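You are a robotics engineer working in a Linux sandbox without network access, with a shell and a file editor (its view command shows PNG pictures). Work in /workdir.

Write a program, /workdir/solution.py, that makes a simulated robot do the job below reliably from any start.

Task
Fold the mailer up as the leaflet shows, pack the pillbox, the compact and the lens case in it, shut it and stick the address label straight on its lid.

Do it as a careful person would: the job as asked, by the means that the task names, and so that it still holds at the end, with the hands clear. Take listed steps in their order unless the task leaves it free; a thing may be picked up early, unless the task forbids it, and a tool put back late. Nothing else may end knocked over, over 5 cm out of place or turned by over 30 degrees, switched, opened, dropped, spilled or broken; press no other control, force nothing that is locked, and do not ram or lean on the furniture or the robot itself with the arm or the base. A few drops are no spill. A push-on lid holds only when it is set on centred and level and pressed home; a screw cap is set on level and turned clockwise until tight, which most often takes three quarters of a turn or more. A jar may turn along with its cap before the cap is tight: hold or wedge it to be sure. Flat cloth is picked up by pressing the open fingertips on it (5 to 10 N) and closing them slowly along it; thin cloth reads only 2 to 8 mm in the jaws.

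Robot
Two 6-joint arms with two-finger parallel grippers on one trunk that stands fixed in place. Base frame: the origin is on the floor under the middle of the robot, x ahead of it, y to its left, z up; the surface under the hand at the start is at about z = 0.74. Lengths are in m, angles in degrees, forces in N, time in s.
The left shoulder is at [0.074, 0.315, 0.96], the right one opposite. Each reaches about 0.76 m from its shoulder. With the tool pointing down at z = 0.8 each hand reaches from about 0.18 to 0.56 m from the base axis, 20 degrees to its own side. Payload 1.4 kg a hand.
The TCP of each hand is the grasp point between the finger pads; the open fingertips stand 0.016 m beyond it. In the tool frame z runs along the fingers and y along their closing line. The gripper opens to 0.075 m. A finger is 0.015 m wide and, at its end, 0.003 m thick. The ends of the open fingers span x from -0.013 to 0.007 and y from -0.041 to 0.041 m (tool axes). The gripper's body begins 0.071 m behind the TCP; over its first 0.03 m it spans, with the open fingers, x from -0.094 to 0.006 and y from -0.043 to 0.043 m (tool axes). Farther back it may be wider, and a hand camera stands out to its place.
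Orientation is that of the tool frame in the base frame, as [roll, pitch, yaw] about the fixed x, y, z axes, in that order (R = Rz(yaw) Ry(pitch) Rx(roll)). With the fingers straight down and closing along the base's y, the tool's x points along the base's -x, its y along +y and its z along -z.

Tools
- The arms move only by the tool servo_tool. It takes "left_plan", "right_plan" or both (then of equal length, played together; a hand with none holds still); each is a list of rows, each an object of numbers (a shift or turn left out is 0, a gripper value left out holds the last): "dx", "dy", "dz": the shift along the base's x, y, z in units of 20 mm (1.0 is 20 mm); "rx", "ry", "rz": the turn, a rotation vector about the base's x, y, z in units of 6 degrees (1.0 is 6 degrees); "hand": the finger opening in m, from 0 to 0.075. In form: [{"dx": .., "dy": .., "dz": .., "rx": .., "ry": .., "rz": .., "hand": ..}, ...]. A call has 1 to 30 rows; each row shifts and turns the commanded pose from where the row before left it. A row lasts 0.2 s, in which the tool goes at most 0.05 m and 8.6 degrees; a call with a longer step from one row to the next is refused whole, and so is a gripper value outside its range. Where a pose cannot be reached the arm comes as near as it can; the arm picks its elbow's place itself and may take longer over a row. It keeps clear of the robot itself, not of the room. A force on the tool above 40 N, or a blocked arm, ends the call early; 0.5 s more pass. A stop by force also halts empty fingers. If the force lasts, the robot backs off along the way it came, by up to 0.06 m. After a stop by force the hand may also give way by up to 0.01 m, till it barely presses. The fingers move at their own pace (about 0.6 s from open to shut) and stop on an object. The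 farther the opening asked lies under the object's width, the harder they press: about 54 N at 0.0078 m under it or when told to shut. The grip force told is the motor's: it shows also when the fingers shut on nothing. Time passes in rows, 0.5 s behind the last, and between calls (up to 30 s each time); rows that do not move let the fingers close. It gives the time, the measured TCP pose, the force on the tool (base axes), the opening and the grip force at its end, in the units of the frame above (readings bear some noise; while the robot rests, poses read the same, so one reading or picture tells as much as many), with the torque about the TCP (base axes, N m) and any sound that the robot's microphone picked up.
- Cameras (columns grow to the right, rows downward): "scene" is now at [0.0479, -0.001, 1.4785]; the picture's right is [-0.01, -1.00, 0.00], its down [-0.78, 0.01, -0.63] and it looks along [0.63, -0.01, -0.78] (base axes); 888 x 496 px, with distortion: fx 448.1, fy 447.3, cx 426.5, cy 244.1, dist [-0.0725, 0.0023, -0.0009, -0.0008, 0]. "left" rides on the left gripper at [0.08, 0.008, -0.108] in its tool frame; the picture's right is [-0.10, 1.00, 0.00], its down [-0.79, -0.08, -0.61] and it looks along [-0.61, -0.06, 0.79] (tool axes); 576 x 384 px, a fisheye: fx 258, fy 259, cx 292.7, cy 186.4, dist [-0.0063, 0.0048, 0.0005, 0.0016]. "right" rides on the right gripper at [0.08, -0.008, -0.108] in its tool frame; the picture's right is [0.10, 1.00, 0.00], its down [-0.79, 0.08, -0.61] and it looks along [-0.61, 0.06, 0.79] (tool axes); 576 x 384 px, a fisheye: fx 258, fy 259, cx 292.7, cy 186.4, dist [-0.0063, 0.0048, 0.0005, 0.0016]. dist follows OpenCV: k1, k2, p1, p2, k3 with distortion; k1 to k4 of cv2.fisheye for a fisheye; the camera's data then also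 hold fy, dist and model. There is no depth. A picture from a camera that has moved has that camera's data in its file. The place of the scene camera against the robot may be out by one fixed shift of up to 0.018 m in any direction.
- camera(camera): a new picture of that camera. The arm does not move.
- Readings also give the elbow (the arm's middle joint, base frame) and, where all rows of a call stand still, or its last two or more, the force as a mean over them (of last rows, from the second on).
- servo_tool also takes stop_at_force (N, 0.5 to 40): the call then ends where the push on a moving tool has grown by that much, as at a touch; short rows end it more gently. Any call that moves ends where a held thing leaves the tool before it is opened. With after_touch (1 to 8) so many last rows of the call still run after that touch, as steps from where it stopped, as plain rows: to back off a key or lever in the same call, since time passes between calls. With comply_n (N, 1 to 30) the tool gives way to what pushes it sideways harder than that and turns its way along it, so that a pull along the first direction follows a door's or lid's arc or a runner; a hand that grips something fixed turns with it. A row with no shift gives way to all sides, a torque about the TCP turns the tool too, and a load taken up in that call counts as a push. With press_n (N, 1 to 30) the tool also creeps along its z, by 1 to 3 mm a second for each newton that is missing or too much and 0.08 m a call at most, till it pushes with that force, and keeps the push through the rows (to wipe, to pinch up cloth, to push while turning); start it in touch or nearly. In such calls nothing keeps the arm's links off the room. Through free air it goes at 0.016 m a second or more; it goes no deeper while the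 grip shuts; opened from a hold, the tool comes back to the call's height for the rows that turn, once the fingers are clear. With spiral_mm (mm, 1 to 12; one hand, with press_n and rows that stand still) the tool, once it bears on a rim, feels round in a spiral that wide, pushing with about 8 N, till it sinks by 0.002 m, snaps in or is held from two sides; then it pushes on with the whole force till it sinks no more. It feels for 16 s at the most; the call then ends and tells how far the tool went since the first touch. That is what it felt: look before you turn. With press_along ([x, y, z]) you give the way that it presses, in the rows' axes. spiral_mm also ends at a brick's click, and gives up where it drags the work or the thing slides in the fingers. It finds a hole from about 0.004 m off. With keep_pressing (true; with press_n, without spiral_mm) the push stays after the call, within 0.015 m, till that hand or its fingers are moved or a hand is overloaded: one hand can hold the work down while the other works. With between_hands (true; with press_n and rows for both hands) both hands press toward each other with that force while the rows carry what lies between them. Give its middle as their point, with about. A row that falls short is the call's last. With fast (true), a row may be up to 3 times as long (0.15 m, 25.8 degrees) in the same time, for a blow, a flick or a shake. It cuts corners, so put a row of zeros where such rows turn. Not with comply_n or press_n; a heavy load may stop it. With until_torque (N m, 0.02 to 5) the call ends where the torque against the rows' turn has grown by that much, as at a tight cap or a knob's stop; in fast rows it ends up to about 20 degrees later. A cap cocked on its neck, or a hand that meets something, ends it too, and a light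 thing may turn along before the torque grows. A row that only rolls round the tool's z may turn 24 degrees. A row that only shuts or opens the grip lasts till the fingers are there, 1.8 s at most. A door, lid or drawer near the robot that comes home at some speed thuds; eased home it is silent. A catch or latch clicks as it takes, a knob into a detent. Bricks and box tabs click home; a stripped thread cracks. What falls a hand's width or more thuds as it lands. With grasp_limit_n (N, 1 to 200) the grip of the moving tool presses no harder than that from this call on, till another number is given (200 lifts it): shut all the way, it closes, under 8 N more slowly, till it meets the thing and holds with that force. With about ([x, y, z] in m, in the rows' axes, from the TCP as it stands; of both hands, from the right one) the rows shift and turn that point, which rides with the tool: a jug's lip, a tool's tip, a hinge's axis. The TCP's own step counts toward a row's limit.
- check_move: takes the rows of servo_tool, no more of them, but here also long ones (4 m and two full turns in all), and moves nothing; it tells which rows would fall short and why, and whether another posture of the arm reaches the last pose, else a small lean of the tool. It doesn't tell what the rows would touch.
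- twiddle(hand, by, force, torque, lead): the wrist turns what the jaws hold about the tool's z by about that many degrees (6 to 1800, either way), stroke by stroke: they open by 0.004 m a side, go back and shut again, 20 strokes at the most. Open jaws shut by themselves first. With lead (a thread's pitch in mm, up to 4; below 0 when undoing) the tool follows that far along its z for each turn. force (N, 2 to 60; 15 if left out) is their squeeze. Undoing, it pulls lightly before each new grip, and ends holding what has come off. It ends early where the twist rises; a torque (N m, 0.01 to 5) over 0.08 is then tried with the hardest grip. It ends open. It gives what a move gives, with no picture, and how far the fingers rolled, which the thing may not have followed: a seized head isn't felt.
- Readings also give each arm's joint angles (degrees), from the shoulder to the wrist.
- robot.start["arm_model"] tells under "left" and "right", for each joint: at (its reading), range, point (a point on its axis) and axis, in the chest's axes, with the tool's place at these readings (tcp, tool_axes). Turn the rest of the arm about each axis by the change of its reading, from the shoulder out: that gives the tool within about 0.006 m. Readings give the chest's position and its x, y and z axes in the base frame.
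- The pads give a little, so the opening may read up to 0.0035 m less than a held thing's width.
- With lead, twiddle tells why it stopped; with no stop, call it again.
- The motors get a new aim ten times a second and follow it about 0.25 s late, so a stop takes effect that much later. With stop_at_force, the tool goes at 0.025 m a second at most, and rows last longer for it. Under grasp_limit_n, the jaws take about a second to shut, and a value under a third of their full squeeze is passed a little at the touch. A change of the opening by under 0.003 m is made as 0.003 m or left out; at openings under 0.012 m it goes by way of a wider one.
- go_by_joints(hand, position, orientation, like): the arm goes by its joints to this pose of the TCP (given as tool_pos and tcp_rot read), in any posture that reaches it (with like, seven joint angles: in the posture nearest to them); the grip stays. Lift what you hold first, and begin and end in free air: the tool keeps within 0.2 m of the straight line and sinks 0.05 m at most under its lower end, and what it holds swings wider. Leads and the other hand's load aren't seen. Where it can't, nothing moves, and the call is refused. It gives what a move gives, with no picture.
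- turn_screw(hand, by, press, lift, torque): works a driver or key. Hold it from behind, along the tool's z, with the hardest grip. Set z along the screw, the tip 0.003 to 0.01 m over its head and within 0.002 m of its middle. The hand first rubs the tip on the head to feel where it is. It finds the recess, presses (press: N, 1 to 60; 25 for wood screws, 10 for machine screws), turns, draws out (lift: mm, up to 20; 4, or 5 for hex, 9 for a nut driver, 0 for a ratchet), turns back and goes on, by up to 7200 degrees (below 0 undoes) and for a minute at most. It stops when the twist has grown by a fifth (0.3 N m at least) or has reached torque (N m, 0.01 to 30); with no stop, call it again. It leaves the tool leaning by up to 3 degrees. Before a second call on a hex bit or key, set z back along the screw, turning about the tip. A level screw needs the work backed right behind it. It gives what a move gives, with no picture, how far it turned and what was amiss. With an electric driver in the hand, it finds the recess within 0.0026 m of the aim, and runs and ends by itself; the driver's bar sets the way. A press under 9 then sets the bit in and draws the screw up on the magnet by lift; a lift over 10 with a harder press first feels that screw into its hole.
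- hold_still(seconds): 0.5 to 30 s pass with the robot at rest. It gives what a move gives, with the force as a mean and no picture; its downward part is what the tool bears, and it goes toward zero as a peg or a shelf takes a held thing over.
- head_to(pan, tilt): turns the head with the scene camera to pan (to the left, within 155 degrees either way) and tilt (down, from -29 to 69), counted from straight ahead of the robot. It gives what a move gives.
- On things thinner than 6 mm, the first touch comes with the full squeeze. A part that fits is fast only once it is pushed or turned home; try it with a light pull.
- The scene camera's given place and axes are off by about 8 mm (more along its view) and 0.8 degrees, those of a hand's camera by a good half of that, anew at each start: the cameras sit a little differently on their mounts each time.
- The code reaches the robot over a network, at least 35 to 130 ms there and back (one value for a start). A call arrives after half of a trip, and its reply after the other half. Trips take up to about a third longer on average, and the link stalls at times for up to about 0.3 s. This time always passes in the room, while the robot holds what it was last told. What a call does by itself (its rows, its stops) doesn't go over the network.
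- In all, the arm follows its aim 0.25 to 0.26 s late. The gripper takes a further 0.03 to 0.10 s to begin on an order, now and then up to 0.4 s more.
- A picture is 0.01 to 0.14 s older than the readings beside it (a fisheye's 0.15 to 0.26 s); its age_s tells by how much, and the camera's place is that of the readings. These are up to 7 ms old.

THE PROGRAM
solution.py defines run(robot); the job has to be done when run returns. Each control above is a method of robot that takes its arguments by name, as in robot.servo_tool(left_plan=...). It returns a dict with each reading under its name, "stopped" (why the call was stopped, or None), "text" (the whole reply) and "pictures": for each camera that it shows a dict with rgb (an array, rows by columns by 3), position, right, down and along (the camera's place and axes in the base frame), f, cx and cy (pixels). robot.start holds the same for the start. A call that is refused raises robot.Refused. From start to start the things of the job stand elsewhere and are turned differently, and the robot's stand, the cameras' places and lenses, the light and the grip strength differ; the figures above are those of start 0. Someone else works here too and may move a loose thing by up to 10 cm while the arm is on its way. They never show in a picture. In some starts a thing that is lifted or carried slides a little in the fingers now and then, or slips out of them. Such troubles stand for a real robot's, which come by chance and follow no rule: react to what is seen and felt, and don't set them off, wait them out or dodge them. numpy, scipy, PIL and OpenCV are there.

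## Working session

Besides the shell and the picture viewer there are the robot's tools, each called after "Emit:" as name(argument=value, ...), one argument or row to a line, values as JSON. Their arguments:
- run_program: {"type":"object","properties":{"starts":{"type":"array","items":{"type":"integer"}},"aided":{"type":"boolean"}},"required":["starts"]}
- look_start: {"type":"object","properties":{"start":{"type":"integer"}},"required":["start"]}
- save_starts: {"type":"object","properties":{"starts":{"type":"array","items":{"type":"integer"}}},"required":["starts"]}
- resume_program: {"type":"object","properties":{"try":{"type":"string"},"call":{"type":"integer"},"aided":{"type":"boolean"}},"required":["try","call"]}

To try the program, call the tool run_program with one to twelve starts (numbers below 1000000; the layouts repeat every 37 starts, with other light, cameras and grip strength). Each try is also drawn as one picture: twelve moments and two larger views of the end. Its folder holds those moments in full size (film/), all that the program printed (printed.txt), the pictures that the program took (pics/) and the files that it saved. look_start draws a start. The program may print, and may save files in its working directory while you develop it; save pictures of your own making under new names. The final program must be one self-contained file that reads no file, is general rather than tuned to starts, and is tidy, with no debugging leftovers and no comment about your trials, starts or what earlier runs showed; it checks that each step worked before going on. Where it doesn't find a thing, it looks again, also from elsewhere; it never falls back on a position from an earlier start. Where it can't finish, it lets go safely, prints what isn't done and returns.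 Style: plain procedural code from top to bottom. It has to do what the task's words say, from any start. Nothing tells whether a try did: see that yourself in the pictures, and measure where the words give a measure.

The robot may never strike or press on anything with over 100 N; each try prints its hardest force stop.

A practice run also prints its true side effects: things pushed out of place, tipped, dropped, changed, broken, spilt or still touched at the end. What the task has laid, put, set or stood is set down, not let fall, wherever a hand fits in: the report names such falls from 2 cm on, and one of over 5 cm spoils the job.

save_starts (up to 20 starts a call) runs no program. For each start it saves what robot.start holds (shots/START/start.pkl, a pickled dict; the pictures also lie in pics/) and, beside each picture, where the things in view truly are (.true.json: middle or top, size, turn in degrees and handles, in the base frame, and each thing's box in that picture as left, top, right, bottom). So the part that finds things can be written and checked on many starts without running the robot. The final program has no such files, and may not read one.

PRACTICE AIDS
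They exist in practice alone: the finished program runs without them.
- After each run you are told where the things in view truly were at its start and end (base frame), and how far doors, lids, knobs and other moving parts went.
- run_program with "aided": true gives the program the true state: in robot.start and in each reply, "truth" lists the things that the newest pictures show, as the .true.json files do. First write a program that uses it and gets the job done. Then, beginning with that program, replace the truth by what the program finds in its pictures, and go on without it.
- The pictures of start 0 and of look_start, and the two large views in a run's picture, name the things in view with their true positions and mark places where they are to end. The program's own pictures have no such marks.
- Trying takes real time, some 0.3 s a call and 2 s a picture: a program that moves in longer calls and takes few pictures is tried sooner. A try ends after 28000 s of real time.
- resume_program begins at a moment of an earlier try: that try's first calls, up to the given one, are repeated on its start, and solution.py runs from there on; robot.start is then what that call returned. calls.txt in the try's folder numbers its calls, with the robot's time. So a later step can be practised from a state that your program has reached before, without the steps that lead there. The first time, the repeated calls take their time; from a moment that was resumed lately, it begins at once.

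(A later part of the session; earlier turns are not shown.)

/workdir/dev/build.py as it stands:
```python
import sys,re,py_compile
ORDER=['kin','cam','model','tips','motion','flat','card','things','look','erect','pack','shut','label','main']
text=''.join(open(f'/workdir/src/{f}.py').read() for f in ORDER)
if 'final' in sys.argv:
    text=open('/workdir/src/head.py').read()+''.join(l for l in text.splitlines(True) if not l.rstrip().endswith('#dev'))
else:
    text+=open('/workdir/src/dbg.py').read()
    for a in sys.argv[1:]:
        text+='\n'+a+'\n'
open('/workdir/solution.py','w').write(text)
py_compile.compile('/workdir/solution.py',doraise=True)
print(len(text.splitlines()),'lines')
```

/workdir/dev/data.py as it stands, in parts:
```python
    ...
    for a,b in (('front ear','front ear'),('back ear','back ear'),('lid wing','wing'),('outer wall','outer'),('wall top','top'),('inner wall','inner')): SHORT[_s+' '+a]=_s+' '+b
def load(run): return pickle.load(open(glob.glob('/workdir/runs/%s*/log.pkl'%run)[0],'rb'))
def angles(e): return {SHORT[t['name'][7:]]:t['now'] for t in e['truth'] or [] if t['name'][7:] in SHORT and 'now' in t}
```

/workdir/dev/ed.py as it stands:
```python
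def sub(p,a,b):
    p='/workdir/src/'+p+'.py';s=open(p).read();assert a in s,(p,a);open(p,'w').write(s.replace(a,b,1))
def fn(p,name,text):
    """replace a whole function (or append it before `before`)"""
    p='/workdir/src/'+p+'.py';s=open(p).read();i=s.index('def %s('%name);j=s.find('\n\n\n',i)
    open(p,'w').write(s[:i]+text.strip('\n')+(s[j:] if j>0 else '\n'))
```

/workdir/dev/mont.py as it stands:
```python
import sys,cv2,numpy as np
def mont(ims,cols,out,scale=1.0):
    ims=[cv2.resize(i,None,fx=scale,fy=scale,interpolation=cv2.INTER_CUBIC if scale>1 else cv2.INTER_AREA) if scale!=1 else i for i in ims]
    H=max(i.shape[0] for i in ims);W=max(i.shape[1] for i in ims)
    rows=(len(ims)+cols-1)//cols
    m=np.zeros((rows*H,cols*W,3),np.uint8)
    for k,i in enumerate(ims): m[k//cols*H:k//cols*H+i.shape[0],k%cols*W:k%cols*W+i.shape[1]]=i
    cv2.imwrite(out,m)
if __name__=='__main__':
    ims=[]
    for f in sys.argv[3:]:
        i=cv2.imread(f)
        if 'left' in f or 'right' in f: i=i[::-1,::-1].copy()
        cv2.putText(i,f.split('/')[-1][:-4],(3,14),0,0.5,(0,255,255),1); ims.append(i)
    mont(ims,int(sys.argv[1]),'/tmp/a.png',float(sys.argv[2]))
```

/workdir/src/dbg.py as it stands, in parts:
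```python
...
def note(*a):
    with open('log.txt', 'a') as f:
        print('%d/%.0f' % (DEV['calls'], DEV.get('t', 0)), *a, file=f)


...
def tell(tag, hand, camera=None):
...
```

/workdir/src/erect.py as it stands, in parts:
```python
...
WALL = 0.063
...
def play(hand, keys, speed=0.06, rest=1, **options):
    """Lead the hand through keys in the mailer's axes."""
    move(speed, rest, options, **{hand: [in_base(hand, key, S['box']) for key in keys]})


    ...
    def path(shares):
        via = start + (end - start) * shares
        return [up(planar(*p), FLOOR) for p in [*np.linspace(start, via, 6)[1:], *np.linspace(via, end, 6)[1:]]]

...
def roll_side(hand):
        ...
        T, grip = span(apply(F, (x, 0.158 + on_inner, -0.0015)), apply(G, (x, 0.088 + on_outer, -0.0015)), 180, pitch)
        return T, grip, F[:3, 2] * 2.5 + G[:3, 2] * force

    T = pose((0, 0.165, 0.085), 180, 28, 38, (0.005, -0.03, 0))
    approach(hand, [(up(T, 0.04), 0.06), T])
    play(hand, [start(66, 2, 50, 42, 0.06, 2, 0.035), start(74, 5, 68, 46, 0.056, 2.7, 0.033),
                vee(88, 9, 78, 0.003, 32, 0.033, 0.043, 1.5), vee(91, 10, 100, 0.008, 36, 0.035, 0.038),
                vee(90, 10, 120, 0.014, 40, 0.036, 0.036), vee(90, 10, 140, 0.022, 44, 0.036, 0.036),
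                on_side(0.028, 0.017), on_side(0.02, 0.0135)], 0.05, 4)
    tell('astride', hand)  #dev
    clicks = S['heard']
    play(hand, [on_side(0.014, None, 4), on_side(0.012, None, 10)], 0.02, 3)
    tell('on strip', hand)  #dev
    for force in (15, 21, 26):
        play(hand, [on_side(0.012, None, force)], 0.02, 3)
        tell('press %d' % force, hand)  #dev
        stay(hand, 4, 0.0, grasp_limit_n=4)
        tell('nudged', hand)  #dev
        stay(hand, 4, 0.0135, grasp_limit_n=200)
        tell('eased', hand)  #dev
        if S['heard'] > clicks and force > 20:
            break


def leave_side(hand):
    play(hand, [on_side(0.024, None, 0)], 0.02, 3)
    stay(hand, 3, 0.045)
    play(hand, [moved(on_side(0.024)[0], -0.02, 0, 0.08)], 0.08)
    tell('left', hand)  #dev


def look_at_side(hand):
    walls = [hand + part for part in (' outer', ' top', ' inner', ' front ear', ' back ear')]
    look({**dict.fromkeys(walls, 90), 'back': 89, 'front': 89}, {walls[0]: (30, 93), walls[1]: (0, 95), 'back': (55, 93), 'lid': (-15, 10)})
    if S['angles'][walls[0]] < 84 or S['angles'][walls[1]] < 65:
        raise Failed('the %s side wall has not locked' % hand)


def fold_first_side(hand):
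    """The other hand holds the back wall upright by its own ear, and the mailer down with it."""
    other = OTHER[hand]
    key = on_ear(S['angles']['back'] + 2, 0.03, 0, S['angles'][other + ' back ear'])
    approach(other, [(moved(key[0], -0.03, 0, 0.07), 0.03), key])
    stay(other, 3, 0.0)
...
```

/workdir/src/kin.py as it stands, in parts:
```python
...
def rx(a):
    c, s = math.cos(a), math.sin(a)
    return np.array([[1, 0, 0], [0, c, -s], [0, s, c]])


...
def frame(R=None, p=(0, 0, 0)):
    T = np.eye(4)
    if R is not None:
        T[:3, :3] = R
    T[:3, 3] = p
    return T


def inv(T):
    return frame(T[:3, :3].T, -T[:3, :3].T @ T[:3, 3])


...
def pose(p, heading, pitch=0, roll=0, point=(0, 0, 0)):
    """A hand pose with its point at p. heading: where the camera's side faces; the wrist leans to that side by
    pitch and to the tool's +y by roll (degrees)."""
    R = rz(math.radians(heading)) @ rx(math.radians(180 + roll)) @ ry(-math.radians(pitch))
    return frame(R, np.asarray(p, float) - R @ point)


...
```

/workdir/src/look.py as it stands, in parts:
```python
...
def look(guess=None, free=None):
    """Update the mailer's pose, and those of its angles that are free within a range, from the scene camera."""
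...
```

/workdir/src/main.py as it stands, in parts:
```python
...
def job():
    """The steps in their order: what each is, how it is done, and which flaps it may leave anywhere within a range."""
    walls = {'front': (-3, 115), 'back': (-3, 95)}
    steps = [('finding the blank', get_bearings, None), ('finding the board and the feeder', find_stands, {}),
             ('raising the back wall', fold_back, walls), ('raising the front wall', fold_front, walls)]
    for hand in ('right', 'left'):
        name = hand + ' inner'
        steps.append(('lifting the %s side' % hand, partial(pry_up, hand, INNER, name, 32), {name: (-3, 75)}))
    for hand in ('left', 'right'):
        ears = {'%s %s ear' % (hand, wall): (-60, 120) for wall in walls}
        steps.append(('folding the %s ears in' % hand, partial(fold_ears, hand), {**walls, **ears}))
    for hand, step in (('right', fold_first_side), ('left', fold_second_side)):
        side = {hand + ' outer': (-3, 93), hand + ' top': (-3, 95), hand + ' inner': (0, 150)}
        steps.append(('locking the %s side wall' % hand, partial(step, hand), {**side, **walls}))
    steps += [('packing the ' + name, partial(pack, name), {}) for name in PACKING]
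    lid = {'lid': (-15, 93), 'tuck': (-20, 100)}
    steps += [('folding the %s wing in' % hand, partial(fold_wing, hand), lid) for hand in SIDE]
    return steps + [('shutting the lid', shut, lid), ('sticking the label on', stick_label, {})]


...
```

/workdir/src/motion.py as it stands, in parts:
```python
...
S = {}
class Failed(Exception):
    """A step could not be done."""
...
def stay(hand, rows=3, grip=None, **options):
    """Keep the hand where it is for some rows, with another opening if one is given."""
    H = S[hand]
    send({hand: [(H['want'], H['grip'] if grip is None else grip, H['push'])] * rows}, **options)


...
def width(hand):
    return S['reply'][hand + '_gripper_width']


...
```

```bash
cd /workdir && python3 - <<'E'
exec(open('/workdir/dev/ed.py').read())
fn('erect','on_side','''
def on_side(z, grip=None, force=0, twist=0):
    """The jaws astride the double side wall; the gripper's body bears on the strip along its top, and a twist
    about that strip takes the inner wall's foot outward."""
    T, F = pose((0.03, 0.0845, z), 180, 49), np.array((0, 0, -force))
    strip = frame(None, (0, 0.0845, WALL))
    T = strip @ frame(rx(0.06 * twist)) @ inv(strip) @ T
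    return T, grip, np.r_[F, np.cross(T[:3, :3] @ (0.006, 0, -0.071), F) + (twist, 0, 0)]
''')
sub('erect',"""                on_side(0.028, 0.017), on_side(0.02, 0.0135)], 0.05, 4)""","""                on_side(0.028, 0.017), on_side(0.023, 0.015)], 0.05, 2)""")
s=open('/workdir/src/erect.py').read()
i=s.index("    tell('astride', hand)"); j=s.index("def leave_side")
s=s[:i]+'''    tell('astride', hand)  #dev
    clicks = S['heard']
    for _ in range(3):
        narrow(hand)
        tell('narrow', hand)  #dev
        play(hand, [on_side(0.014, None, 4), on_side(0.012, None, 13)], 0.02, 3)
        tell('on strip', hand)  #dev
        for force, twist in ((15, 0.3), (16, 0.6), (17, 0.9)):
            if S['heard'] == clicks:
                play(hand, [on_side(0.012, None, force, twist)], 0.005, 3)
                tell('twist %.1f' % twist, hand)  #dev
        play(hand, [on_side(0.012, None, 19), on_side(0.011, None, 22)], 0.005, 5)
        tell('home', hand)  #dev
        play(hand, [on_side(0.012, None, 4), on_side(0.023, None, 0)], 0.02, 2)
        if S['heard'] > clicks:
            return
        stay(hand, 3, 0.015)


def narrow(hand):
    """Bring the jaws just as close as the double wall is thick, without gripping it."""
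    asked = 0.0105
    for _ in range(5):
        stay(hand, 4, asked)
        note('narrow', asked, width(hand), S['reply'][hand + '_grip_force'])  #dev
        tight, loose = S['reply'][hand + '_grip_force'] > 9, width(hand) > 0.0113
        if not tight and not loose:
            return
        asked += 0.0004 if tight else -0.0004
        stay(hand, 3, 0.015)
    stay(hand, 4, 0.0118)


'''+s[j:]
open('/workdir/src/erect.py','w').write(s)
sub('erect',"""    play(hand, [on_side(0.024, None, 0)], 0.02, 3)
    stay(hand, 3, 0.045)""","""    stay(hand, 3, 0.045)""")
fn('erect','look_at_side','''
def look_at_side(hand):
    outer, top, inner, *ears = [hand + part for part in (' outer', ' top', ' inner', ' front ear', ' back ear')]
    look(dict.fromkeys([outer, top, inner, *ears, 'back', 'front'], 89), {outer: (30, 93), 'back': (55, 93), 'lid': (-15, 10)})
    if S['angles'][outer] < 78:
        S['angles'].update({top: 38, inner: 72})
        raise Failed('the %s side wall has not locked' % hand)
''')
sub('main',"""{hand + ' outer': (-3, 93), hand + ' top': (-3, 95), hand + ' inner': (0, 150)}""","""{hand + ' outer': (-3, 93), hand + ' inner': (0, 100)}""")
E
python3 dev/build.py "DEV['stop']='packing the pillbox'"
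```

```text
1981 lines
```

Emit:
resume_program(
  try="073_start39",
  call=277,
  aided=true,
)

```text
start 39: the program ran to its end; ended at 735 s after 113 calls; force stops 0; side effects: none; picture: runs/076_start39/film.png
truly, at the start (base frame, m): mailer middle [0.443, 0.011, 0.741], turned -142.0 degrees; pillbox middle [0.622, 0.494, 0.759], turned 12.0 degrees; mailer inside top [0.445, 0.008, 0.743], turned -142.0 degrees; compact middle [0.638, 0.416, 0.758], turned 12.0 degrees; lens case middle [0.654, 0.337, 0.758], turned 12.0 degrees; address label middle [0.476, -0.362, 0.815], turned -75.0 degrees; label feeder middle [0.513, -0.352, 0.777], turned -75.0 degrees; mailer right lid wing middle [0.472, -0.188, 0.741], turned to 0.0 degrees (shut 90.0, open 0.0); mailer right inner wall middle [0.294, -0.106, 0.741], turned to 0.0 degrees (shut 90.0, open 0.0); mailer right back ear middle [0.41, -0.125, 0.741], turned to 0.0 degrees (shut 90.0, open 0.0); mailer right wall top middle [0.321, -0.084, 0.741], turned to 0.0 degrees (shut 90.0, open 0.0); mailer right outer wall middle [0.349, -0.063, 0.741], turned to -0.0 degrees (shut 90.0, open 0.0); mailer tuck flap middle [0.602, -0.191, 0.741], turned to -0.0 degrees (shut 90.0, open 0.0); mailer lid middle [0.551, -0.126, 0.741], turned to -0.0 degrees (shut 90.0, open 0.0)
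truly, at the end (base frame, m): mailer middle [0.436, 0.008, 0.741], turned -90.0 degrees; pillbox middle [0.622, 0.494, 0.759], turned 12.0 degrees; mailer inside top [0.44, 0.008, 0.743], turned -90.0 degrees; compact middle [0.638, 0.416, 0.758], turned 12.0 degrees; lens case middle [0.654, 0.337, 0.758], turned 12.0 degrees; address label middle [0.476, -0.362, 0.815], turned -75.0 degrees; label feeder middle [0.513, -0.352, 0.777], turned -75.0 degrees; mailer left lid wing middle [0.496, 0.108, 0.86], turned to 0.2 degrees (shut 90.0, open 0.0); mailer left wall top middle [0.437, 0.093, 0.805], turned to 81.0 degrees (shut 90.0, open 0.0); mailer right lid wing middle [0.495, -0.093, 0.86], turned to 0.3 degrees (shut 90.0, open 0.0); mailer left front ear middle [0.405, 0.093, 0.772], turned to 89.5 degrees (shut 90.0, open 0.0); mailer left outer wall middle [0.437, 0.097, 0.773], turned to 89.6 degrees (shut 90.0, open 0.0); mailer left inner wall middle [0.437, 0.09, 0.775], turned to 98.2 degrees (shut 90.0, open 0.0); mailer right wall top middle [0.436, -0.077, 0.805], turned to 77.2 degrees (shut 90.0, open 0.0); mailer right outer wall middle [0.436, -0.08, 0.773], turned to 89.7 degrees (shut 90.0, open 0.0); mailer tuck flap middle [0.498, 0.008, 0.942], turned to 0.1 degrees (shut 90.0, open 0.0)
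truly, parts that move: mailer right lid wing turns from 90 (shut) to 0 (open) degrees: 0 at the start, 0 to 0.3 on the way, 0.3 at the end; mailer right inner wall turns from 90 (shut) to 0 (open) degrees: 0 at the start, 0 to 126.2 on the way, 102 at the end; mailer right back ear turns from 90 (shut) to 0 (open) degrees: 0 at the start, 0 to 90.9 on the way, 89.6 at the end; mailer right wall top turns from 90 (shut) to 0 (open) degrees: 0 at the start, 0 to 79.6 on the way, 77.2 at the end; mailer right outer wall turns from 90 (shut) to 0 (open) degrees: -0 at the start, -0 to 90.4 on the way, 89.7 at the end; mailer tuck flap turns from 90 (shut) to 0 (open) degrees: -0 at the start, -0 to 0.1 on the way, 0.1 at the end; mailer lid turns from 90 (shut) to 0 (open) degrees: -0 at the start, -0.9 to -0 on the way, -0.8 at the end; mailer left inner wall turns from 90 (shut) to 0 (open) degrees: 43.1 at the start, 39 to 133.5 on the way, 98.2 at the end
```

```bash
cd /workdir; cat $(ls -d runs/* | tail -1)/log.txt | cut -c1-200
```

```text
277/0 resumed /workdir/runs/073_start39/state_277.pkl
278/561 ===== locking the right side wall 05:27:33
286/574   pic 0 scene  | lbe=90 back=89 front=82 rbe=89 box 430 8 -1 tilt 1
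286/574 look 0 q 0.56/0.56 err [-2.2 -1.3] 1
288/581 taken 0.002 53.7
294/599 SAID stopped in row 30 (right hand): the held thing left the tool; the commanded pose is now the measured one
296/603 SAID stopped in row 5 (right hand): the held thing left the tool; the commanded pose is now the measured one
299/605   pic 1 right  | box 430 10 1 tilt 0
299/605 >> 1 astride right at [ 26.2 -82.9  26. ] rot [ 0.2 -0.1  0.4] Fz 7.3 g 0.015 2.7 [90.4, 48.7, 122.9]
300/606 narrow 0.0105 0.0105 5.5
301/606 >> 2 narrow right at [ 26.6 -84.7  24.8] rot [-0.3 -0.1  0.3] Fz 6.8 g 0.0105 5.5 [90.4, 55.3, 121.7]
302/608 SAID stopped in row 1 (right hand): the held thing left the tool; the commanded pose is now the measured one
305/611 >> 3 on strip right at [ 25.7 -85.6  17.7] rot [-0.9 -0.3  0.3] Fz 23.4 g 0.0099 1.7 [90.0, 69.2, 110.5]
307/613 >> 4 twist 0.3 right at [ 26.7 -85.9  17.6] rot [-1.6 -0.1  0.8] Fz 25.1 g 0.0099 2.1 [90.4, 70.5, 109.6]
309/615 >> 5 twist 0.6 right at [ 25.8 -86.9  16.9] rot [-2.2  0.1  1.2] Fz 24.2 g 0.0105 5.2 [90.4, 71.1, 109.0]
311/617 >> 6 twist 0.9 right at [ 25.3 -88.   16.2] rot [-2.7  0.3  1.4] Fz 25.3 g 0.0112 9.2 [90.4, 71.8, 108.3]
312/619 SAID stopped in row 7 (right hand): the held thing left the tool; the commanded pose is now the measured one
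315/623 >> 7 home right at [ 20.8 -86.2  10. ] rot [-2.3  1.   1. ] Fz 30.8 g 0.0099 1.2 [90.3, 72.8, 107.2]
318/628 narrow 0.0105 0.0102 0.7
319/628 >> 8 narrow right at [ 27.6 -82.4  20.7] rot [0.2 0.6 0.6] Fz -4.7 g 0.0102 0.7 [90.1, 64.9, 114.2]
321/631 >> 9 on strip right at [ 24.8 -82.8  15.6] rot [-0.   1.1  0.9] Fz 24.2 g 0.0102 1.5 [90.0, 72.4, 106.8]
323/633 >> 10 twist 0.3 right at [ 27.7 -85.4  16.7] rot [-1.4  0.3  1.1] Fz 24.8 g 0.0105 2.6 [90.3, 75.8, 104.4]
325/635 >> 11 twist 0.6 right at [ 27.  -86.6  16. ] rot [-2.3  0.4  1.9] Fz 24.5 g 0.0109 5.1 [90.4, 76.9, 103.3]
327/637 >> 12 twist 0.9 right at [ 26.2 -88.   13.8] rot [-2.8  0.6  2.2] Fz 26.6 g 0.0116 8.4 [90.4, 77.9, 102.4]
328/639 SAID stopped in row 8 (right hand): the held thing left the tool; the commanded pose is now the measured one
330/643 SAID heard: click, click
331/643 >> 13 home right at [ 22.1 -84.5   9.4] rot [-1.8  1.2  1.3] Fz 31.6 g 0.0102 1.4 [90.3, 79.6, 100.0]
335/649 >> 14 left right at [ 10.5 -85.7 104. ] rot [0.3 0.2 0.2] Fz -4.4 g 0.0452 0.0 [89.6, 78.6, 100.6]
340/656   pic 15 scene  | box 430 4 2 tilt 0
340/656 look 15 q 0.41/0.41 err [ 0.2 -0.9] 1 ro=88() back=90() lid=-2()
341/659 ===== locking the left side wall 05:31:17
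350/671   pic 16 scene  | front=88 box 430 8 2 tilt 0
350/671 look 16 q 0.43/0.43 err [-2.4 -1.3] 0
356/682 taken 0.002 53.8
364/701   pic 17 left  | box 437 9 -1 tilt 0
364/701 >> 17 astride left at [26.  85.  30.3] rot [ 0.6 -0.2 -0.2] Fz 10.7 g 0.0156 6.5 [90.5, 40.9, 128.0]
365/702 narrow 0.0105 0.0116 11.7
367/706 narrow 0.0109 0.0119 5.7
369/708 narrow 0.0105 0.0116 8.3
371/711 narrow 0.010100000000000001 0.0112 8.4
372/711 >> 18 narrow left at [29.2 86.5 27.2] rot [ 0.8 -0.9  0.3] Fz 5.9 g 0.0112 8.4 [90.4, 52.9, 123.2]
373/713 SAID stopped in row 7 (left hand): the held thing left the tool; the commanded pose is now the measured one
376/716 >> 19 on strip left at [29.3 87.5 18.8] rot [ 1.1 -1.2  0.5] Fz 22.9 g 0.0099 1.5 [90.1, 66.4, 113.4]
377/718 SAID heard: click, click
378/718 >> 20 twist 0.3 left at [30.1 87.2 16.6] rot [ 1.6 -0.3  0.3] Fz 21.4 g 0.0102 2.6 [90.4, 80.7, 99.6]
380/720 >> 21 home left at [23.4 88.9  9.2] rot [1.8 0.6 0.3] Fz 29.7 g 0.0099 2.1 [89.7, 82.1, 98.2]
384/726 >> 22 left left at [ 11.3  86.4 104.3] rot [-0.2  0.   0.2] Fz -5.8 g 0.0449 0.1 [89.6, 81.0, 98.2]
389/733 look 23 q 0.46/0.46 err [-1.1 -1.5] 0 lo=89(90) back=90() lid=-1()
390/733   pic 24 scene end |
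390/733 END 05:34:05
```

```bash
cd /workdir && cat > dev/pics.py <<'E'
# python3 dev/pics.py RUN cols scale idx...
import sys,pickle,cv2,glob
sys.path.append('/workdir/dev')
from mont import mont
d=glob.glob('/workdir/runs/%s*'%sys.argv[1])[0]
L=pickle.load(open(d+'/log.pkl','rb'))
ims=[]
for a in sys.argv[4:]:
    a,*crop=a.split(':')
    e=L[int(a)];i=cv2.imdecode(e['pic']['rgb'],1)[...,::-1].copy()
    if e['cam']!='scene': i=i[::-1,::-1].copy()
    if crop:
        x0,y0,x1,y1=map(int,crop[0].split(','));i=i[y0:y1,x0:x1].copy()
    cv2.putText(i,'%s %s %s'%(a,e['cam'],e['tag']),(3,14),0,0.5,(0,255,255),1);ims.append(i)
mont(ims,int(sys.argv[2]),'/tmp/a.png',float(sys.argv[3]))
E
python3 dev/pics.py 076 2 1.1 18 19 20 21
```

```text
(no output)
```

View /tmp/a.png

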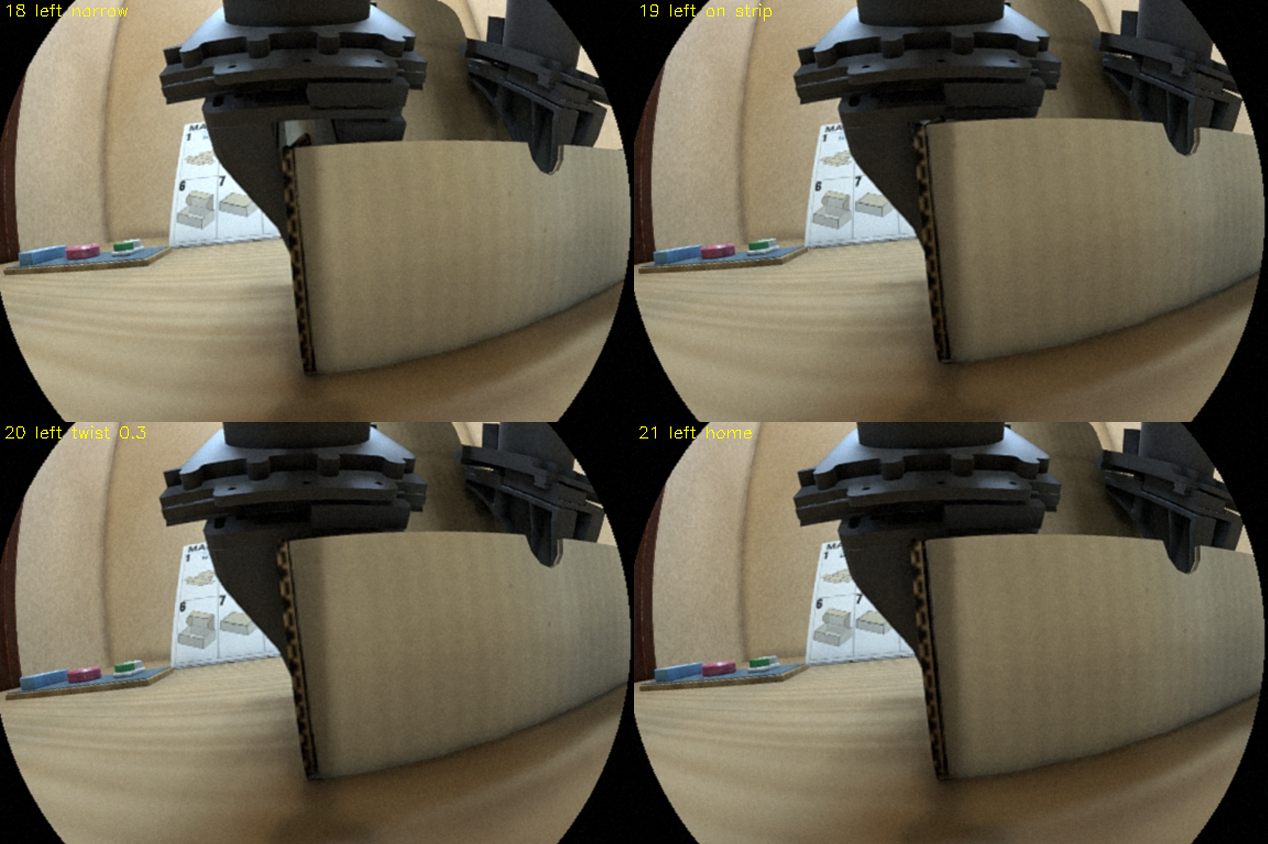

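```bash
cd /workdir && python3 - <<'E'
exec(open('/workdir/dev/ed.py').read())
fn('erect','on_side','''
def on_side(z, grip=None, force=0, twist=0, inward=0):
    """The jaws astride the double side wall; the gripper's body bears on the strip along its top, and a twist
    about that strip takes the inner wall's foot outward."""
    T, F = pose((0.03, 0.0845, z), 180, 49), np.array((0, -inward, -force))
    strip = frame(None, (0, 0.0845, WALL))
    T = strip @ frame(rx(0.06 * twist)) @ inv(strip) @ T
    return T, grip, np.r_[F, np.cross(T[:3, :3] @ (0.006, 0, -0.071), F) + (twist, 0, 0)]
''')
s=open('/workdir/src/erect.py').read()
i=s.index("    for _ in range(3):\n        narrow(hand)"); j=s.index("def narrow")
s=s[:i]+'''    for _ in range(3):
        narrow(hand)
        tell('narrow', hand)  #dev
        play(hand, [on_side(0.014, None, 4), on_side(0.012, None, 13, 0.1, 2)], 0.02, 3)
        tell('on strip', hand)  #dev
        for force, twist in ((17, 0.3), (20, 0.0), (22, 0.3), (24, 0.0)):
            if S['heard'] == clicks:
                play(hand, [on_side(0.012, None, 6, twist), on_side(0.011, None, force, twist, 5)], 0.005, 4)
                tell('press %d twist %.1f' % (force, twist), hand)  #dev
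        if S['heard'] > clicks:
            break
        play(hand, [on_side(0.012, None, 4), on_side(0.023, None, 0)], 0.02, 2)
        stay(hand, 3, 0.015)
    play(hand, [on_side(0.012, None, 4)], 0.02, 2)
    stay(hand, 3, 0.022)
    tell('eased', hand)  #dev
    for force, inward in ((18, 0), (18, 6), (22, 8), (24, 0)):
        play(hand, [on_side(0.012, None, 6), on_side(0.011, None, force, 0, inward)], 0.005, 4)
        tell('home %d %d' % (force, inward), hand)  #dev
    play(hand, [on_side(0.012, None, 4), on_side(0.023, None, 0)], 0.02, 2)


'''+s[j:]
open('/workdir/src/erect.py','w').write(s)
E
python3 dev/build.py "DEV['stop']='packing the pillbox'"; cat > dev/lg.sh <<'E'
#!/bin/bash
# dev/lg.sh RUNPREFIX [from-pattern]
for d in /workdir/runs/$1*; do echo "## $(basename $d)"; awk -v p="${2:-.}" '$0~p{f=1} f' $d/log.txt | grep -v "held thing left" | sed -e 's/; the commanded pose is now the measured one//' -e 's/(the readings are from after the stop)//' | cut -c1-${3:-170}; done
E
chmod +x dev/lg.sh
```

```text
1986 lines
```

Emit:
resume_program(
  try="073_start39",
  call=277,
  aided=true,
)

```text
start 39: the program ran to its end; ended at 759 s after 139 calls; force stops 0; side effects: none; picture: runs/077_start39/film.png
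truly, at the start (base frame, m): mailer middle [0.443, 0.011, 0.741], turned -142.0 degrees; pillbox middle [0.622, 0.494, 0.759], turned 12.0 degrees; mailer inside top [0.445, 0.008, 0.743], turned -142.0 degrees; compact middle [0.638, 0.416, 0.758], turned 12.0 degrees; lens case middle [0.654, 0.337, 0.758], turned 12.0 degrees; address label middle [0.476, -0.362, 0.815], turned -75.0 degrees; label feeder middle [0.513, -0.352, 0.777], turned -75.0 degrees; mailer right lid wing middle [0.472, -0.188, 0.741], turned to 0.0 degrees (shut 90.0, open 0.0); mailer right inner wall middle [0.294, -0.106, 0.741], turned to 0.0 degrees (shut 90.0, open 0.0); mailer right back ear middle [0.41, -0.125, 0.741], turned to 0.0 degrees (shut 90.0, open 0.0); mailer right wall top middle [0.321, -0.084, 0.741], turned to 0.0 degrees (shut 90.0, open 0.0); mailer right outer wall middle [0.349, -0.063, 0.741], turned to -0.0 degrees (shut 90.0, open 0.0); mailer tuck flap middle [0.602, -0.191, 0.741], turned to -0.0 degrees (shut 90.0, open 0.0); mailer lid middle [0.551, -0.126, 0.741], turned to -0.0 degrees (shut 90.0, open 0.0)
truly, at the end (base frame, m): mailer middle [0.437, 0.003, 0.741], turned -90.0 degrees; pillbox middle [0.622, 0.494, 0.759], turned 12.0 degrees; mailer inside top [0.441, 0.003, 0.743], turned -90.0 degrees; compact middle [0.638, 0.416, 0.758], turned 12.0 degrees; lens case middle [0.654, 0.337, 0.758], turned 12.0 degrees; address label middle [0.476, -0.362, 0.815], turned -75.0 degrees; label feeder middle [0.513, -0.352, 0.777], turned -75.0 degrees; mailer left lid wing middle [0.496, 0.103, 0.86], turned to 0.2 degrees (shut 90.0, open 0.0); mailer right lid wing middle [0.495, -0.098, 0.86], turned to 0.3 degrees (shut 90.0, open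 0.0); mailer left wall top middle [0.438, 0.088, 0.805], turned to 89.6 degrees (shut 90.0, open 0.0); mailer left front ear middle [0.406, 0.088, 0.772], turned to 89.5 degrees (shut 90.0, open 0.0); mailer right wall top middle [0.437, -0.082, 0.805], turned to 81.0 degrees (shut 90.0, open 0.0); mailer left outer wall middle [0.438, 0.091, 0.773], turned to 89.6 degrees (shut 90.0, open 0.0); mailer left inner wall middle [0.438, 0.084, 0.774], turned to 89.8 degrees (shut 90.0, open 0.0); mailer right outer wall middle [0.437, -0.086, 0.773], turned to 89.6 degrees (shut 90.0, open 0.0); mailer right inner wall middle [0.437, -0.079, 0.775], turned to 98.3 degrees (shut 90.0, open 0.0)
truly, parts that move: mailer right lid wing turns from 90 (shut) to 0 (open) degrees: 0 at the start, 0 to 0.3 on the way, 0.3 at the end; mailer right inner wall turns from 90 (shut) to 0 (open) degrees: 0 at the start, 0 to 128.2 on the way, 98.3 at the end; mailer right back ear turns from 90 (shut) to 0 (open) degrees: 0 at the start, 0 to 91.2 on the way, 89.5 at the end; mailer right wall top turns from 90 (shut) to 0 (open) degrees: 0 at the start, 0 to 83.4 on the way, 81 at the end; mailer right outer wall turns from 90 (shut) to 0 (open) degrees: -0 at the start, -0 to 90.5 on the way, 89.6 at the end; mailer tuck flap turns from 90 (shut) to 0 (open) degrees: -0 at the start, -0 to 0.1 on the way, 0.1 at the end; mailer lid turns from 90 (shut) to 0 (open) degrees: -0 at the start, -0.3 to -0 on the way, -0.2 at the end; mailer left inner wall turns from 90 (shut) to 0 (open) degrees: 43.1 at the start, 41.8 to 132 on the way, 89.8 at the end
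```

```bash
cd /workdir; dev/lg.sh 077
```

```text
## 077_start39
277/0 resumed /workdir/runs/073_start39/state_277.pkl
278/561 ===== locking the right side wall 05:36:10
286/574   pic 0 scene  | lbe=90 back=89 front=82 rbe=89 box 429 9 -1 tilt 1
286/574 look 0 q 0.55/0.55 err [-1.5 -2.1] 1
292/584 taken 0.002 53.5
305/609   pic 1 right  | box 429 10 1 tilt 0
305/609 >> 1 astride right at [ 24.7 -83.1  25.5] rot [-0.3  0.3  0.9] Fz 7.0 g 0.0146 2.6 [90.4, 49.1, 123.0]
309/614 narrow 0.0105 0.0105 2.9
310/614 >> 2 narrow right at [ 25.3 -85.2  24.1] rot [-0.8  0.2  0.7] Fz 5.3 g 0.0105 2.9 [90.4, 57.2, 120.4]
312/617 >> 3 on strip right at [ 25.8 -84.2  18.4] rot [-1.1 -0.3  0.6] Fz 23.2 g 0.0105 2.3 [90.4, 69.6, 109.6]
314/619 >> 4 press 17 twist 0.3 right at [ 24.  -81.8  17.5] rot [-1.8  0.   1.4] Fz 27.6 g 0.0105 3.4 [90.4, 71.4, 108.5]
318/624 >> 5 press 20 twist 0.0 right at [ 21.6 -82.5  12.6] rot [-1.4  0.7  0.9] Fz 30.1 g 0.0105 2.9 [90.4, 71.7, 107.4]
320/626 >> 6 press 22 twist 0.3 right at [ 22.6 -82.8  12.3] rot [-2.1  0.7  1.6] Fz 30.0 g 0.0105 4.0 [90.4, 74.2, 105.7]
322/629 >> 7 press 24 twist 0.0 right at [ 21.1 -82.5  11.1] rot [-1.4  0.9  1. ] Fz 32.8 g 0.0105 3.2 [90.3, 74.5, 104.6]
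325/634 narrow 0.0105 0.0105 0.6
326/634 >> 8 narrow right at [ 27.  -82.   20.7] rot [0.3 0.5 0.6] Fz -5.2 g 0.0105 0.6 [90.1, 65.5, 113.3]
328/636 >> 9 on strip right at [ 25.2 -81.1  17.3] rot [-0.3  0.5  1. ] Fz 22.0 g 0.0105 1.6 [90.4, 72.7, 106.4]
330/638 >> 10 press 17 twist 0.3 right at [ 25.2 -81.1  16.5] rot [-1.1  0.2  1.7] Fz 26.9 g 0.0109 4.0 [90.4, 76.1, 103.8]
332/641 >> 11 press 20 twist 0.0 right at [ 23.  -81.4  12.8] rot [-1.   0.7  1.2] Fz 28.2 g 0.0105 2.4 [90.4, 76.7, 102.5]
334/643 >> 12 press 22 twist 0.3 right at [ 23.1 -81.8  11.7] rot [-1.3  1.   1.8] Fz 28.0 g 0.0109 2.6 [90.4, 79.2, 100.5]
335/646 SAID heard: click, click
336/646 >> 13 press 24 twist 0.0 right at [ 20.8 -80.2  10.2] rot [-1.3  1.2  1.5] Fz 31.9 g 0.0109 3.0 [90.4, 79.5, 100.3]
339/649 >> 14 eased right at [ 26.6 -79.3  18.2] rot [0.2 0.2 0.9] Fz 5.5 g 0.0214 0.7 [90.1, 78.8, 100.4]
341/651 >> 15 home 18 0 right at [ 23.6 -79.2  13.4] rot [0.  0.9 1.3] Fz 28.1 g 0.0218 0.7 [90.4, 79.9, 100.2]
343/653 >> 16 home 18 6 right at [ 22.9 -74.8  15.3] rot [0.6 0.7 1.7] Fz 27.8 g 0.0221 2.8 [90.5, 80.6, 99.4]
345/655 >> 17 home 22 8 right at [ 21.2 -75.   10.5] rot [0.6 1.3 1.8] Fz 29.8 g 0.0221 3.5 [90.5, 82.4, 97.7]
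347/658 >> 18 home 24 0 right at [ 19.8 -81.8   7.3] rot [-0.2  1.9  1.3] Fz 31.3 g 0.0214 0.0 [90.4, 83.4, 96.9]
351/663 >> 19 left right at [  9.4 -85.7 104.6] rot [0.1 0.4 0.1] Fz -4.1 g 0.0456 0.0 [89.6, 82.5, 96.8]
356/671   pic 20 scene  | box 431 4 2 tilt 0
356/671 look 20 q 0.45/0.45 err [-2.8 -1.8] 0 ro=89() back=88() lid=0()
357/673 ===== locking the left side wall 05:40:27
366/686   pic 21 scene  | front=88
366/686 look 21 q 0.46/0.46 err [-3.1 -0.8] 0
372/697 taken 0.002 53.9
383/719   pic 22 left  | box 436 4 -1 tilt 0
383/719 >> 22 astride left at [23.2 83.9 28.2] rot [ 0.6  0.5 -0.2] Fz 10.8 g 0.0156 5.9 [90.5, 42.2, 127.3]
386/723 narrow 0.0105 0.0116 4.2
390/728 narrow 0.010100000000000001 0.0109 4.3
391/728 >> 23 narrow left at [25.8 85.8 25.8] rot [0.8 0.1 0.1] Fz 7.0 g 0.0109 4.3 [90.4, 54.9, 121.9]
392/730 SAID heard: click, click
395/733 >> 24 on strip left at [28.1 85.  16.8] rot [ 1.8 -0.4  0.4] Fz 22.7 g 0.0105 1.8 [90.4, 87.9, 92.5]
398/735   pic 25 left  | box 438 3 -1 tilt 0
398/735 >> 25 eased left at [27.8 79.  16.7] rot [ 0.3 -0.2 -0.5] Fz 11.5 g 0.0224 0.7 [90.2, 87.6, 91.8]
400/737 >> 26 home 18 0 left at [26.  79.5 13.5] rot [ 0.3  0.5 -0.9] Fz 26.5 g 0.0224 0.4 [89.7, 90.6, 89.8]
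402/740 >> 27 home 18 6 left at [26.  77.4 14.2] rot [-0.2  0.3 -1. ] Fz 26.8 g 0.0228 2.1 [89.6, 90.6, 89.8]
404/742 >> 28 home 22 8 left at [23.4 75.9 10.5] rot [-0.2  0.7 -1.4] Fz 29.4 g 0.0228 1.8 [89.6, 90.5, 89.8]
406/744 >> 29 home 24 0 left at [20.9 82.4  6.3] rot [ 0.7  1.5 -0.9] Fz 29.0 g 0.0224 0.2 [89.6, 90.5, 89.8]
410/750 >> 30 left left at [ 12.7  83.6 104.8] rot [-0.6 -0.1 -0.1] Fz -4.5 g 0.0456 0.1 [89.6, 89.6, 89.8]
415/757 look 31 q 0.46/0.46 err [-1.  -1.7] 0 lo=89(90) back=90() lid=0()
416/757   pic 32 scene end |
416/757 END 05:43:28
```

```bash
cd /workdir && python3 dev/pics.py 077 3 2.0 2:170,40,400,200 13:170,40,400,200 18:170,40,400,200 23:170,40,400,200 24:170,40,400,200 29:170,40,400,200
```

```text
(no output)
```

View /tmp/a.png

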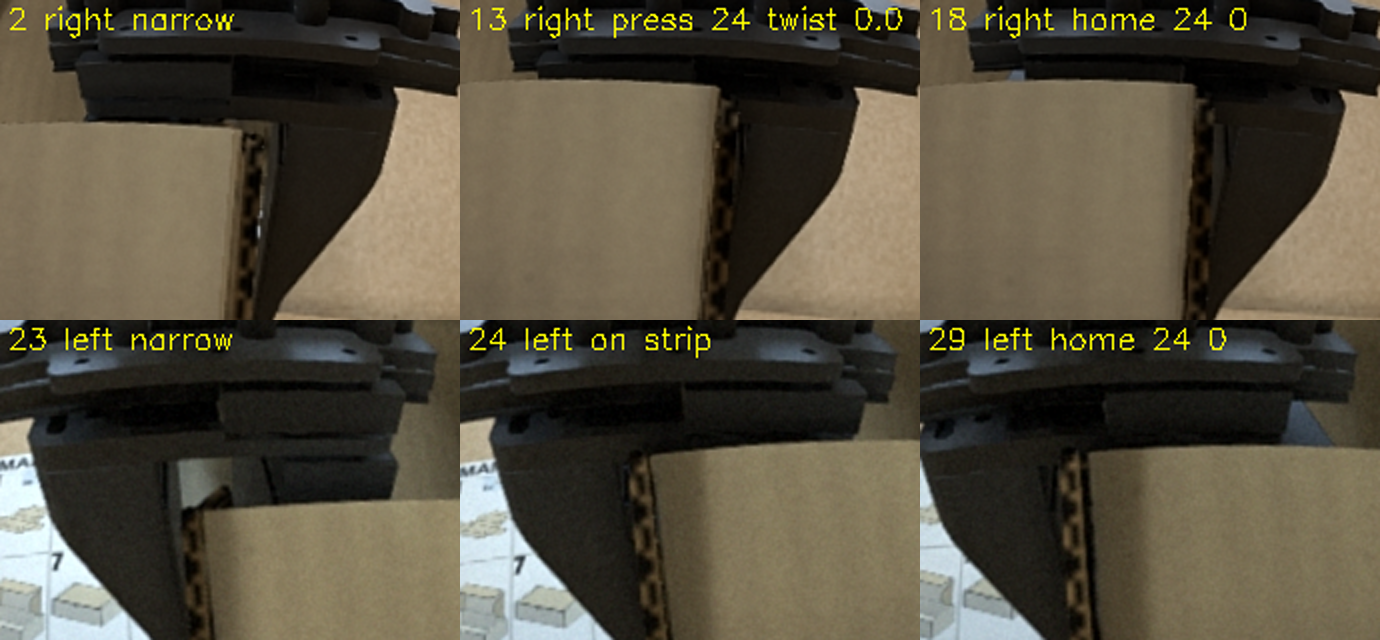

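```bash
cd /workdir && cat > dev/ang.py <<'E'
import sys,pickle,glob
d=glob.glob('/workdir/runs/%s*'%sys.argv[1])[0]
L=pickle.load(open(d+'/log.pkl','rb'))
lo,hi=int(sys.argv[2]),int(sys.argv[3])
for k,e in list(enumerate(L))[lo:hi]:
    o=[]
    for t in e['truth'] or []:
        n=t['name']
        if 'now' in t and any(w in n for w in sys.argv[4:]): o.append('%s=%.1f'%(''.join(w[0] for w in n.split()[1:]),t['now']))
        if n=='mailer': o.append('box %s %s t%s'%(t['centre'],t['yaw'],t['tilt']))
    print(k,e['cam'],e['tag'],*o)
E
python3 dev/ang.py 077 0 33 front back top
```

```text
0 scene  box [0.429, 0.009, 0.742] -91.0 t1 lbe=90.2 lfe=95.0 lwt=1.1 bw=89.4 fw=82.4 rbe=89.4
1 right astride box [0.429, 0.01, 0.742] -89.0 t0 rbe=90.4 lbe=88.4 rwt=49.1 lfe=92.9 rfe=89.9 lwt=1.1 bw=88.9
2 right narrow box [0.429, 0.01, 0.742] -89.0 t0 rbe=90.0 lbe=88.5 rwt=57.2 lfe=93.0 rfe=90.0 lwt=1.1 bw=88.9
3 right on strip box [0.429, 0.01, 0.742] -89.0 t0 rbe=90.0 lbe=88.4 rwt=69.6 lfe=92.9 rfe=90.3 lwt=1.1 bw=88.8
4 right press 17 twist 0.3 box [0.429, 0.01, 0.741] -89.0 t0 rbe=90.1 lbe=88.3 rwt=71.4 lfe=92.8 rfe=90.0 lwt=1.1 bw=88.8
5 right press 20 twist 0.0 box [0.429, 0.01, 0.741] -89.0 t0 rbe=90.1 lbe=88.2 rwt=71.7 lfe=92.6 rfe=90.0 lwt=1.1 bw=88.8
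6 right press 22 twist 0.3 box [0.429, 0.011, 0.741] -88.0 t0 rbe=90.1 lbe=88.0 rwt=74.2 lfe=92.5 rfe=90.0 lwt=1.1 bw=88.7
7 right press 24 twist 0.0 box [0.429, 0.011, 0.741] -88.0 t0 rbe=90.1 lbe=87.9 rwt=74.5 lfe=92.4 rfe=89.9 lwt=1.1 bw=88.7
8 right narrow box [0.429, 0.011, 0.742] -88.0 t0 rbe=89.6 lbe=87.9 rwt=65.5 lfe=92.3 rfe=89.7 lwt=1.1 bw=88.7
9 right on strip box [0.428, 0.011, 0.741] -88.0 t0 rbe=90.0 lbe=87.8 rwt=72.7 lfe=92.2 rfe=90.4 lwt=1.1 bw=88.7
10 right press 17 twist 0.3 box [0.428, 0.011, 0.741] -88.0 t0 rbe=90.1 lbe=87.7 rwt=76.1 lfe=92.1 rfe=90.1 lwt=1.1 bw=88.6
11 right press 20 twist 0.0 box [0.428, 0.011, 0.741] -88.0 t0 rbe=90.1 lbe=87.6 rwt=76.7 lfe=92.1 rfe=90.0 lwt=1.1 bw=88.6
12 right press 22 twist 0.3 box [0.428, 0.011, 0.741] -88.0 t0 rbe=90.1 lbe=87.6 rwt=79.2 lfe=92.0 rfe=90.1 lwt=1.1 bw=88.6
13 right press 24 twist 0.0 box [0.428, 0.011, 0.741] -88.0 t0 rbe=90.1 lbe=87.5 rwt=79.5 lfe=91.9 rfe=90.0 lwt=1.1 bw=88.5
14 right eased box [0.428, 0.011, 0.741] -88.0 t0 rbe=90.1 lbe=87.5 rwt=78.8 lfe=91.9 rfe=89.6 lwt=1.1 bw=88.5
15 right home 18 0 box [0.428, 0.011, 0.741] -88.0 t0 rbe=90.0 lbe=87.4 rwt=79.9 lfe=91.8 rfe=90.3 lwt=1.1 bw=88.5
16 right home 18 6 box [0.428, 0.011, 0.741] -88.0 t0 rbe=90.3 lbe=87.3 rwt=80.6 lfe=91.8 rfe=90.4 lwt=1.1 bw=88.5
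17 right home 22 8 box [0.428, 0.011, 0.741] -88.0 t0 rbe=90.3 lbe=87.3 rwt=82.4 lfe=91.7 rfe=90.3 lwt=1.1 bw=88.5
18 right home 24 0 box [0.428, 0.011, 0.741] -88.0 t0 rbe=90.0 lbe=87.2 rwt=83.4 lfe=91.6 rfe=90.1 lwt=1.1 bw=88.4
19 right left box [0.428, 0.011, 0.742] -88.0 t0 lbe=87.2 lfe=91.6 rwt=82.5 lwt=1.1 rfe=89.5 rbe=89.5
20 scene  box [0.431, 0.004, 0.741] -88.0 t0 lwt=0.9 lfe=91.9 rwt=82.5 rfe=89.5 lbe=87.6
21 scene  box [0.431, 0.004, 0.742] -88.0 t0 rbe=89.5 rwt=82.4 rfe=89.5 bw=88.2 fw=87.9 lbe=87.6
22 left astride box [0.436, 0.004, 0.741] -91.0 t0 rwt=82.3 lwt=42.2 lfe=90.1 lbe=90.1 rfe=89.5
23 left narrow box [0.437, 0.003, 0.741] -90.0 t0 rwt=82.3 lwt=54.9 lfe=90.0 lbe=90.0 rfe=89.5
24 left on strip box [0.437, 0.003, 0.741] -91.0 t0 rwt=82.3 lbe=90.0 lwt=87.9 lfe=90.0 rfe=89.5
25 left eased box [0.438, 0.003, 0.741] -91.0 t0 rwt=82.3 lbe=89.8 lwt=87.6 lfe=89.8 rfe=89.5
26 left home 18 0 box [0.438, 0.003, 0.741] -91.0 t0 rwt=82.3 lbe=89.5 lfe=89.5 lwt=90.6 rfe=89.5
27 left home 18 6 box [0.438, 0.003, 0.741] -91.0 t0 rwt=82.3 lbe=89.5 lfe=89.5 lwt=90.6 rfe=89.5
28 left home 22 8 box [0.438, 0.003, 0.741] -91.0 t0 rwt=82.3 lbe=89.5 lfe=89.5 lwt=90.5 rfe=89.5
29 left home 24 0 box [0.438, 0.003, 0.741] -91.0 t0 rwt=82.3 lbe=89.5 lfe=89.5 lwt=90.5 rfe=89.5
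30 left left box [0.437, 0.003, 0.742] -90.0 t0 rwt=82.3 rfe=89.5 lwt=89.6 lfe=89.5
31 scene  box [0.437, 0.003, 0.741] -90.0 t0 lwt=89.6 lfe=89.5 rwt=81.0 rfe=89.5
32 scene end box [0.437, 0.003, 0.741] -90.0 t0 lwt=89.6 lfe=89.5 rwt=81.0 rfe=89.5
```

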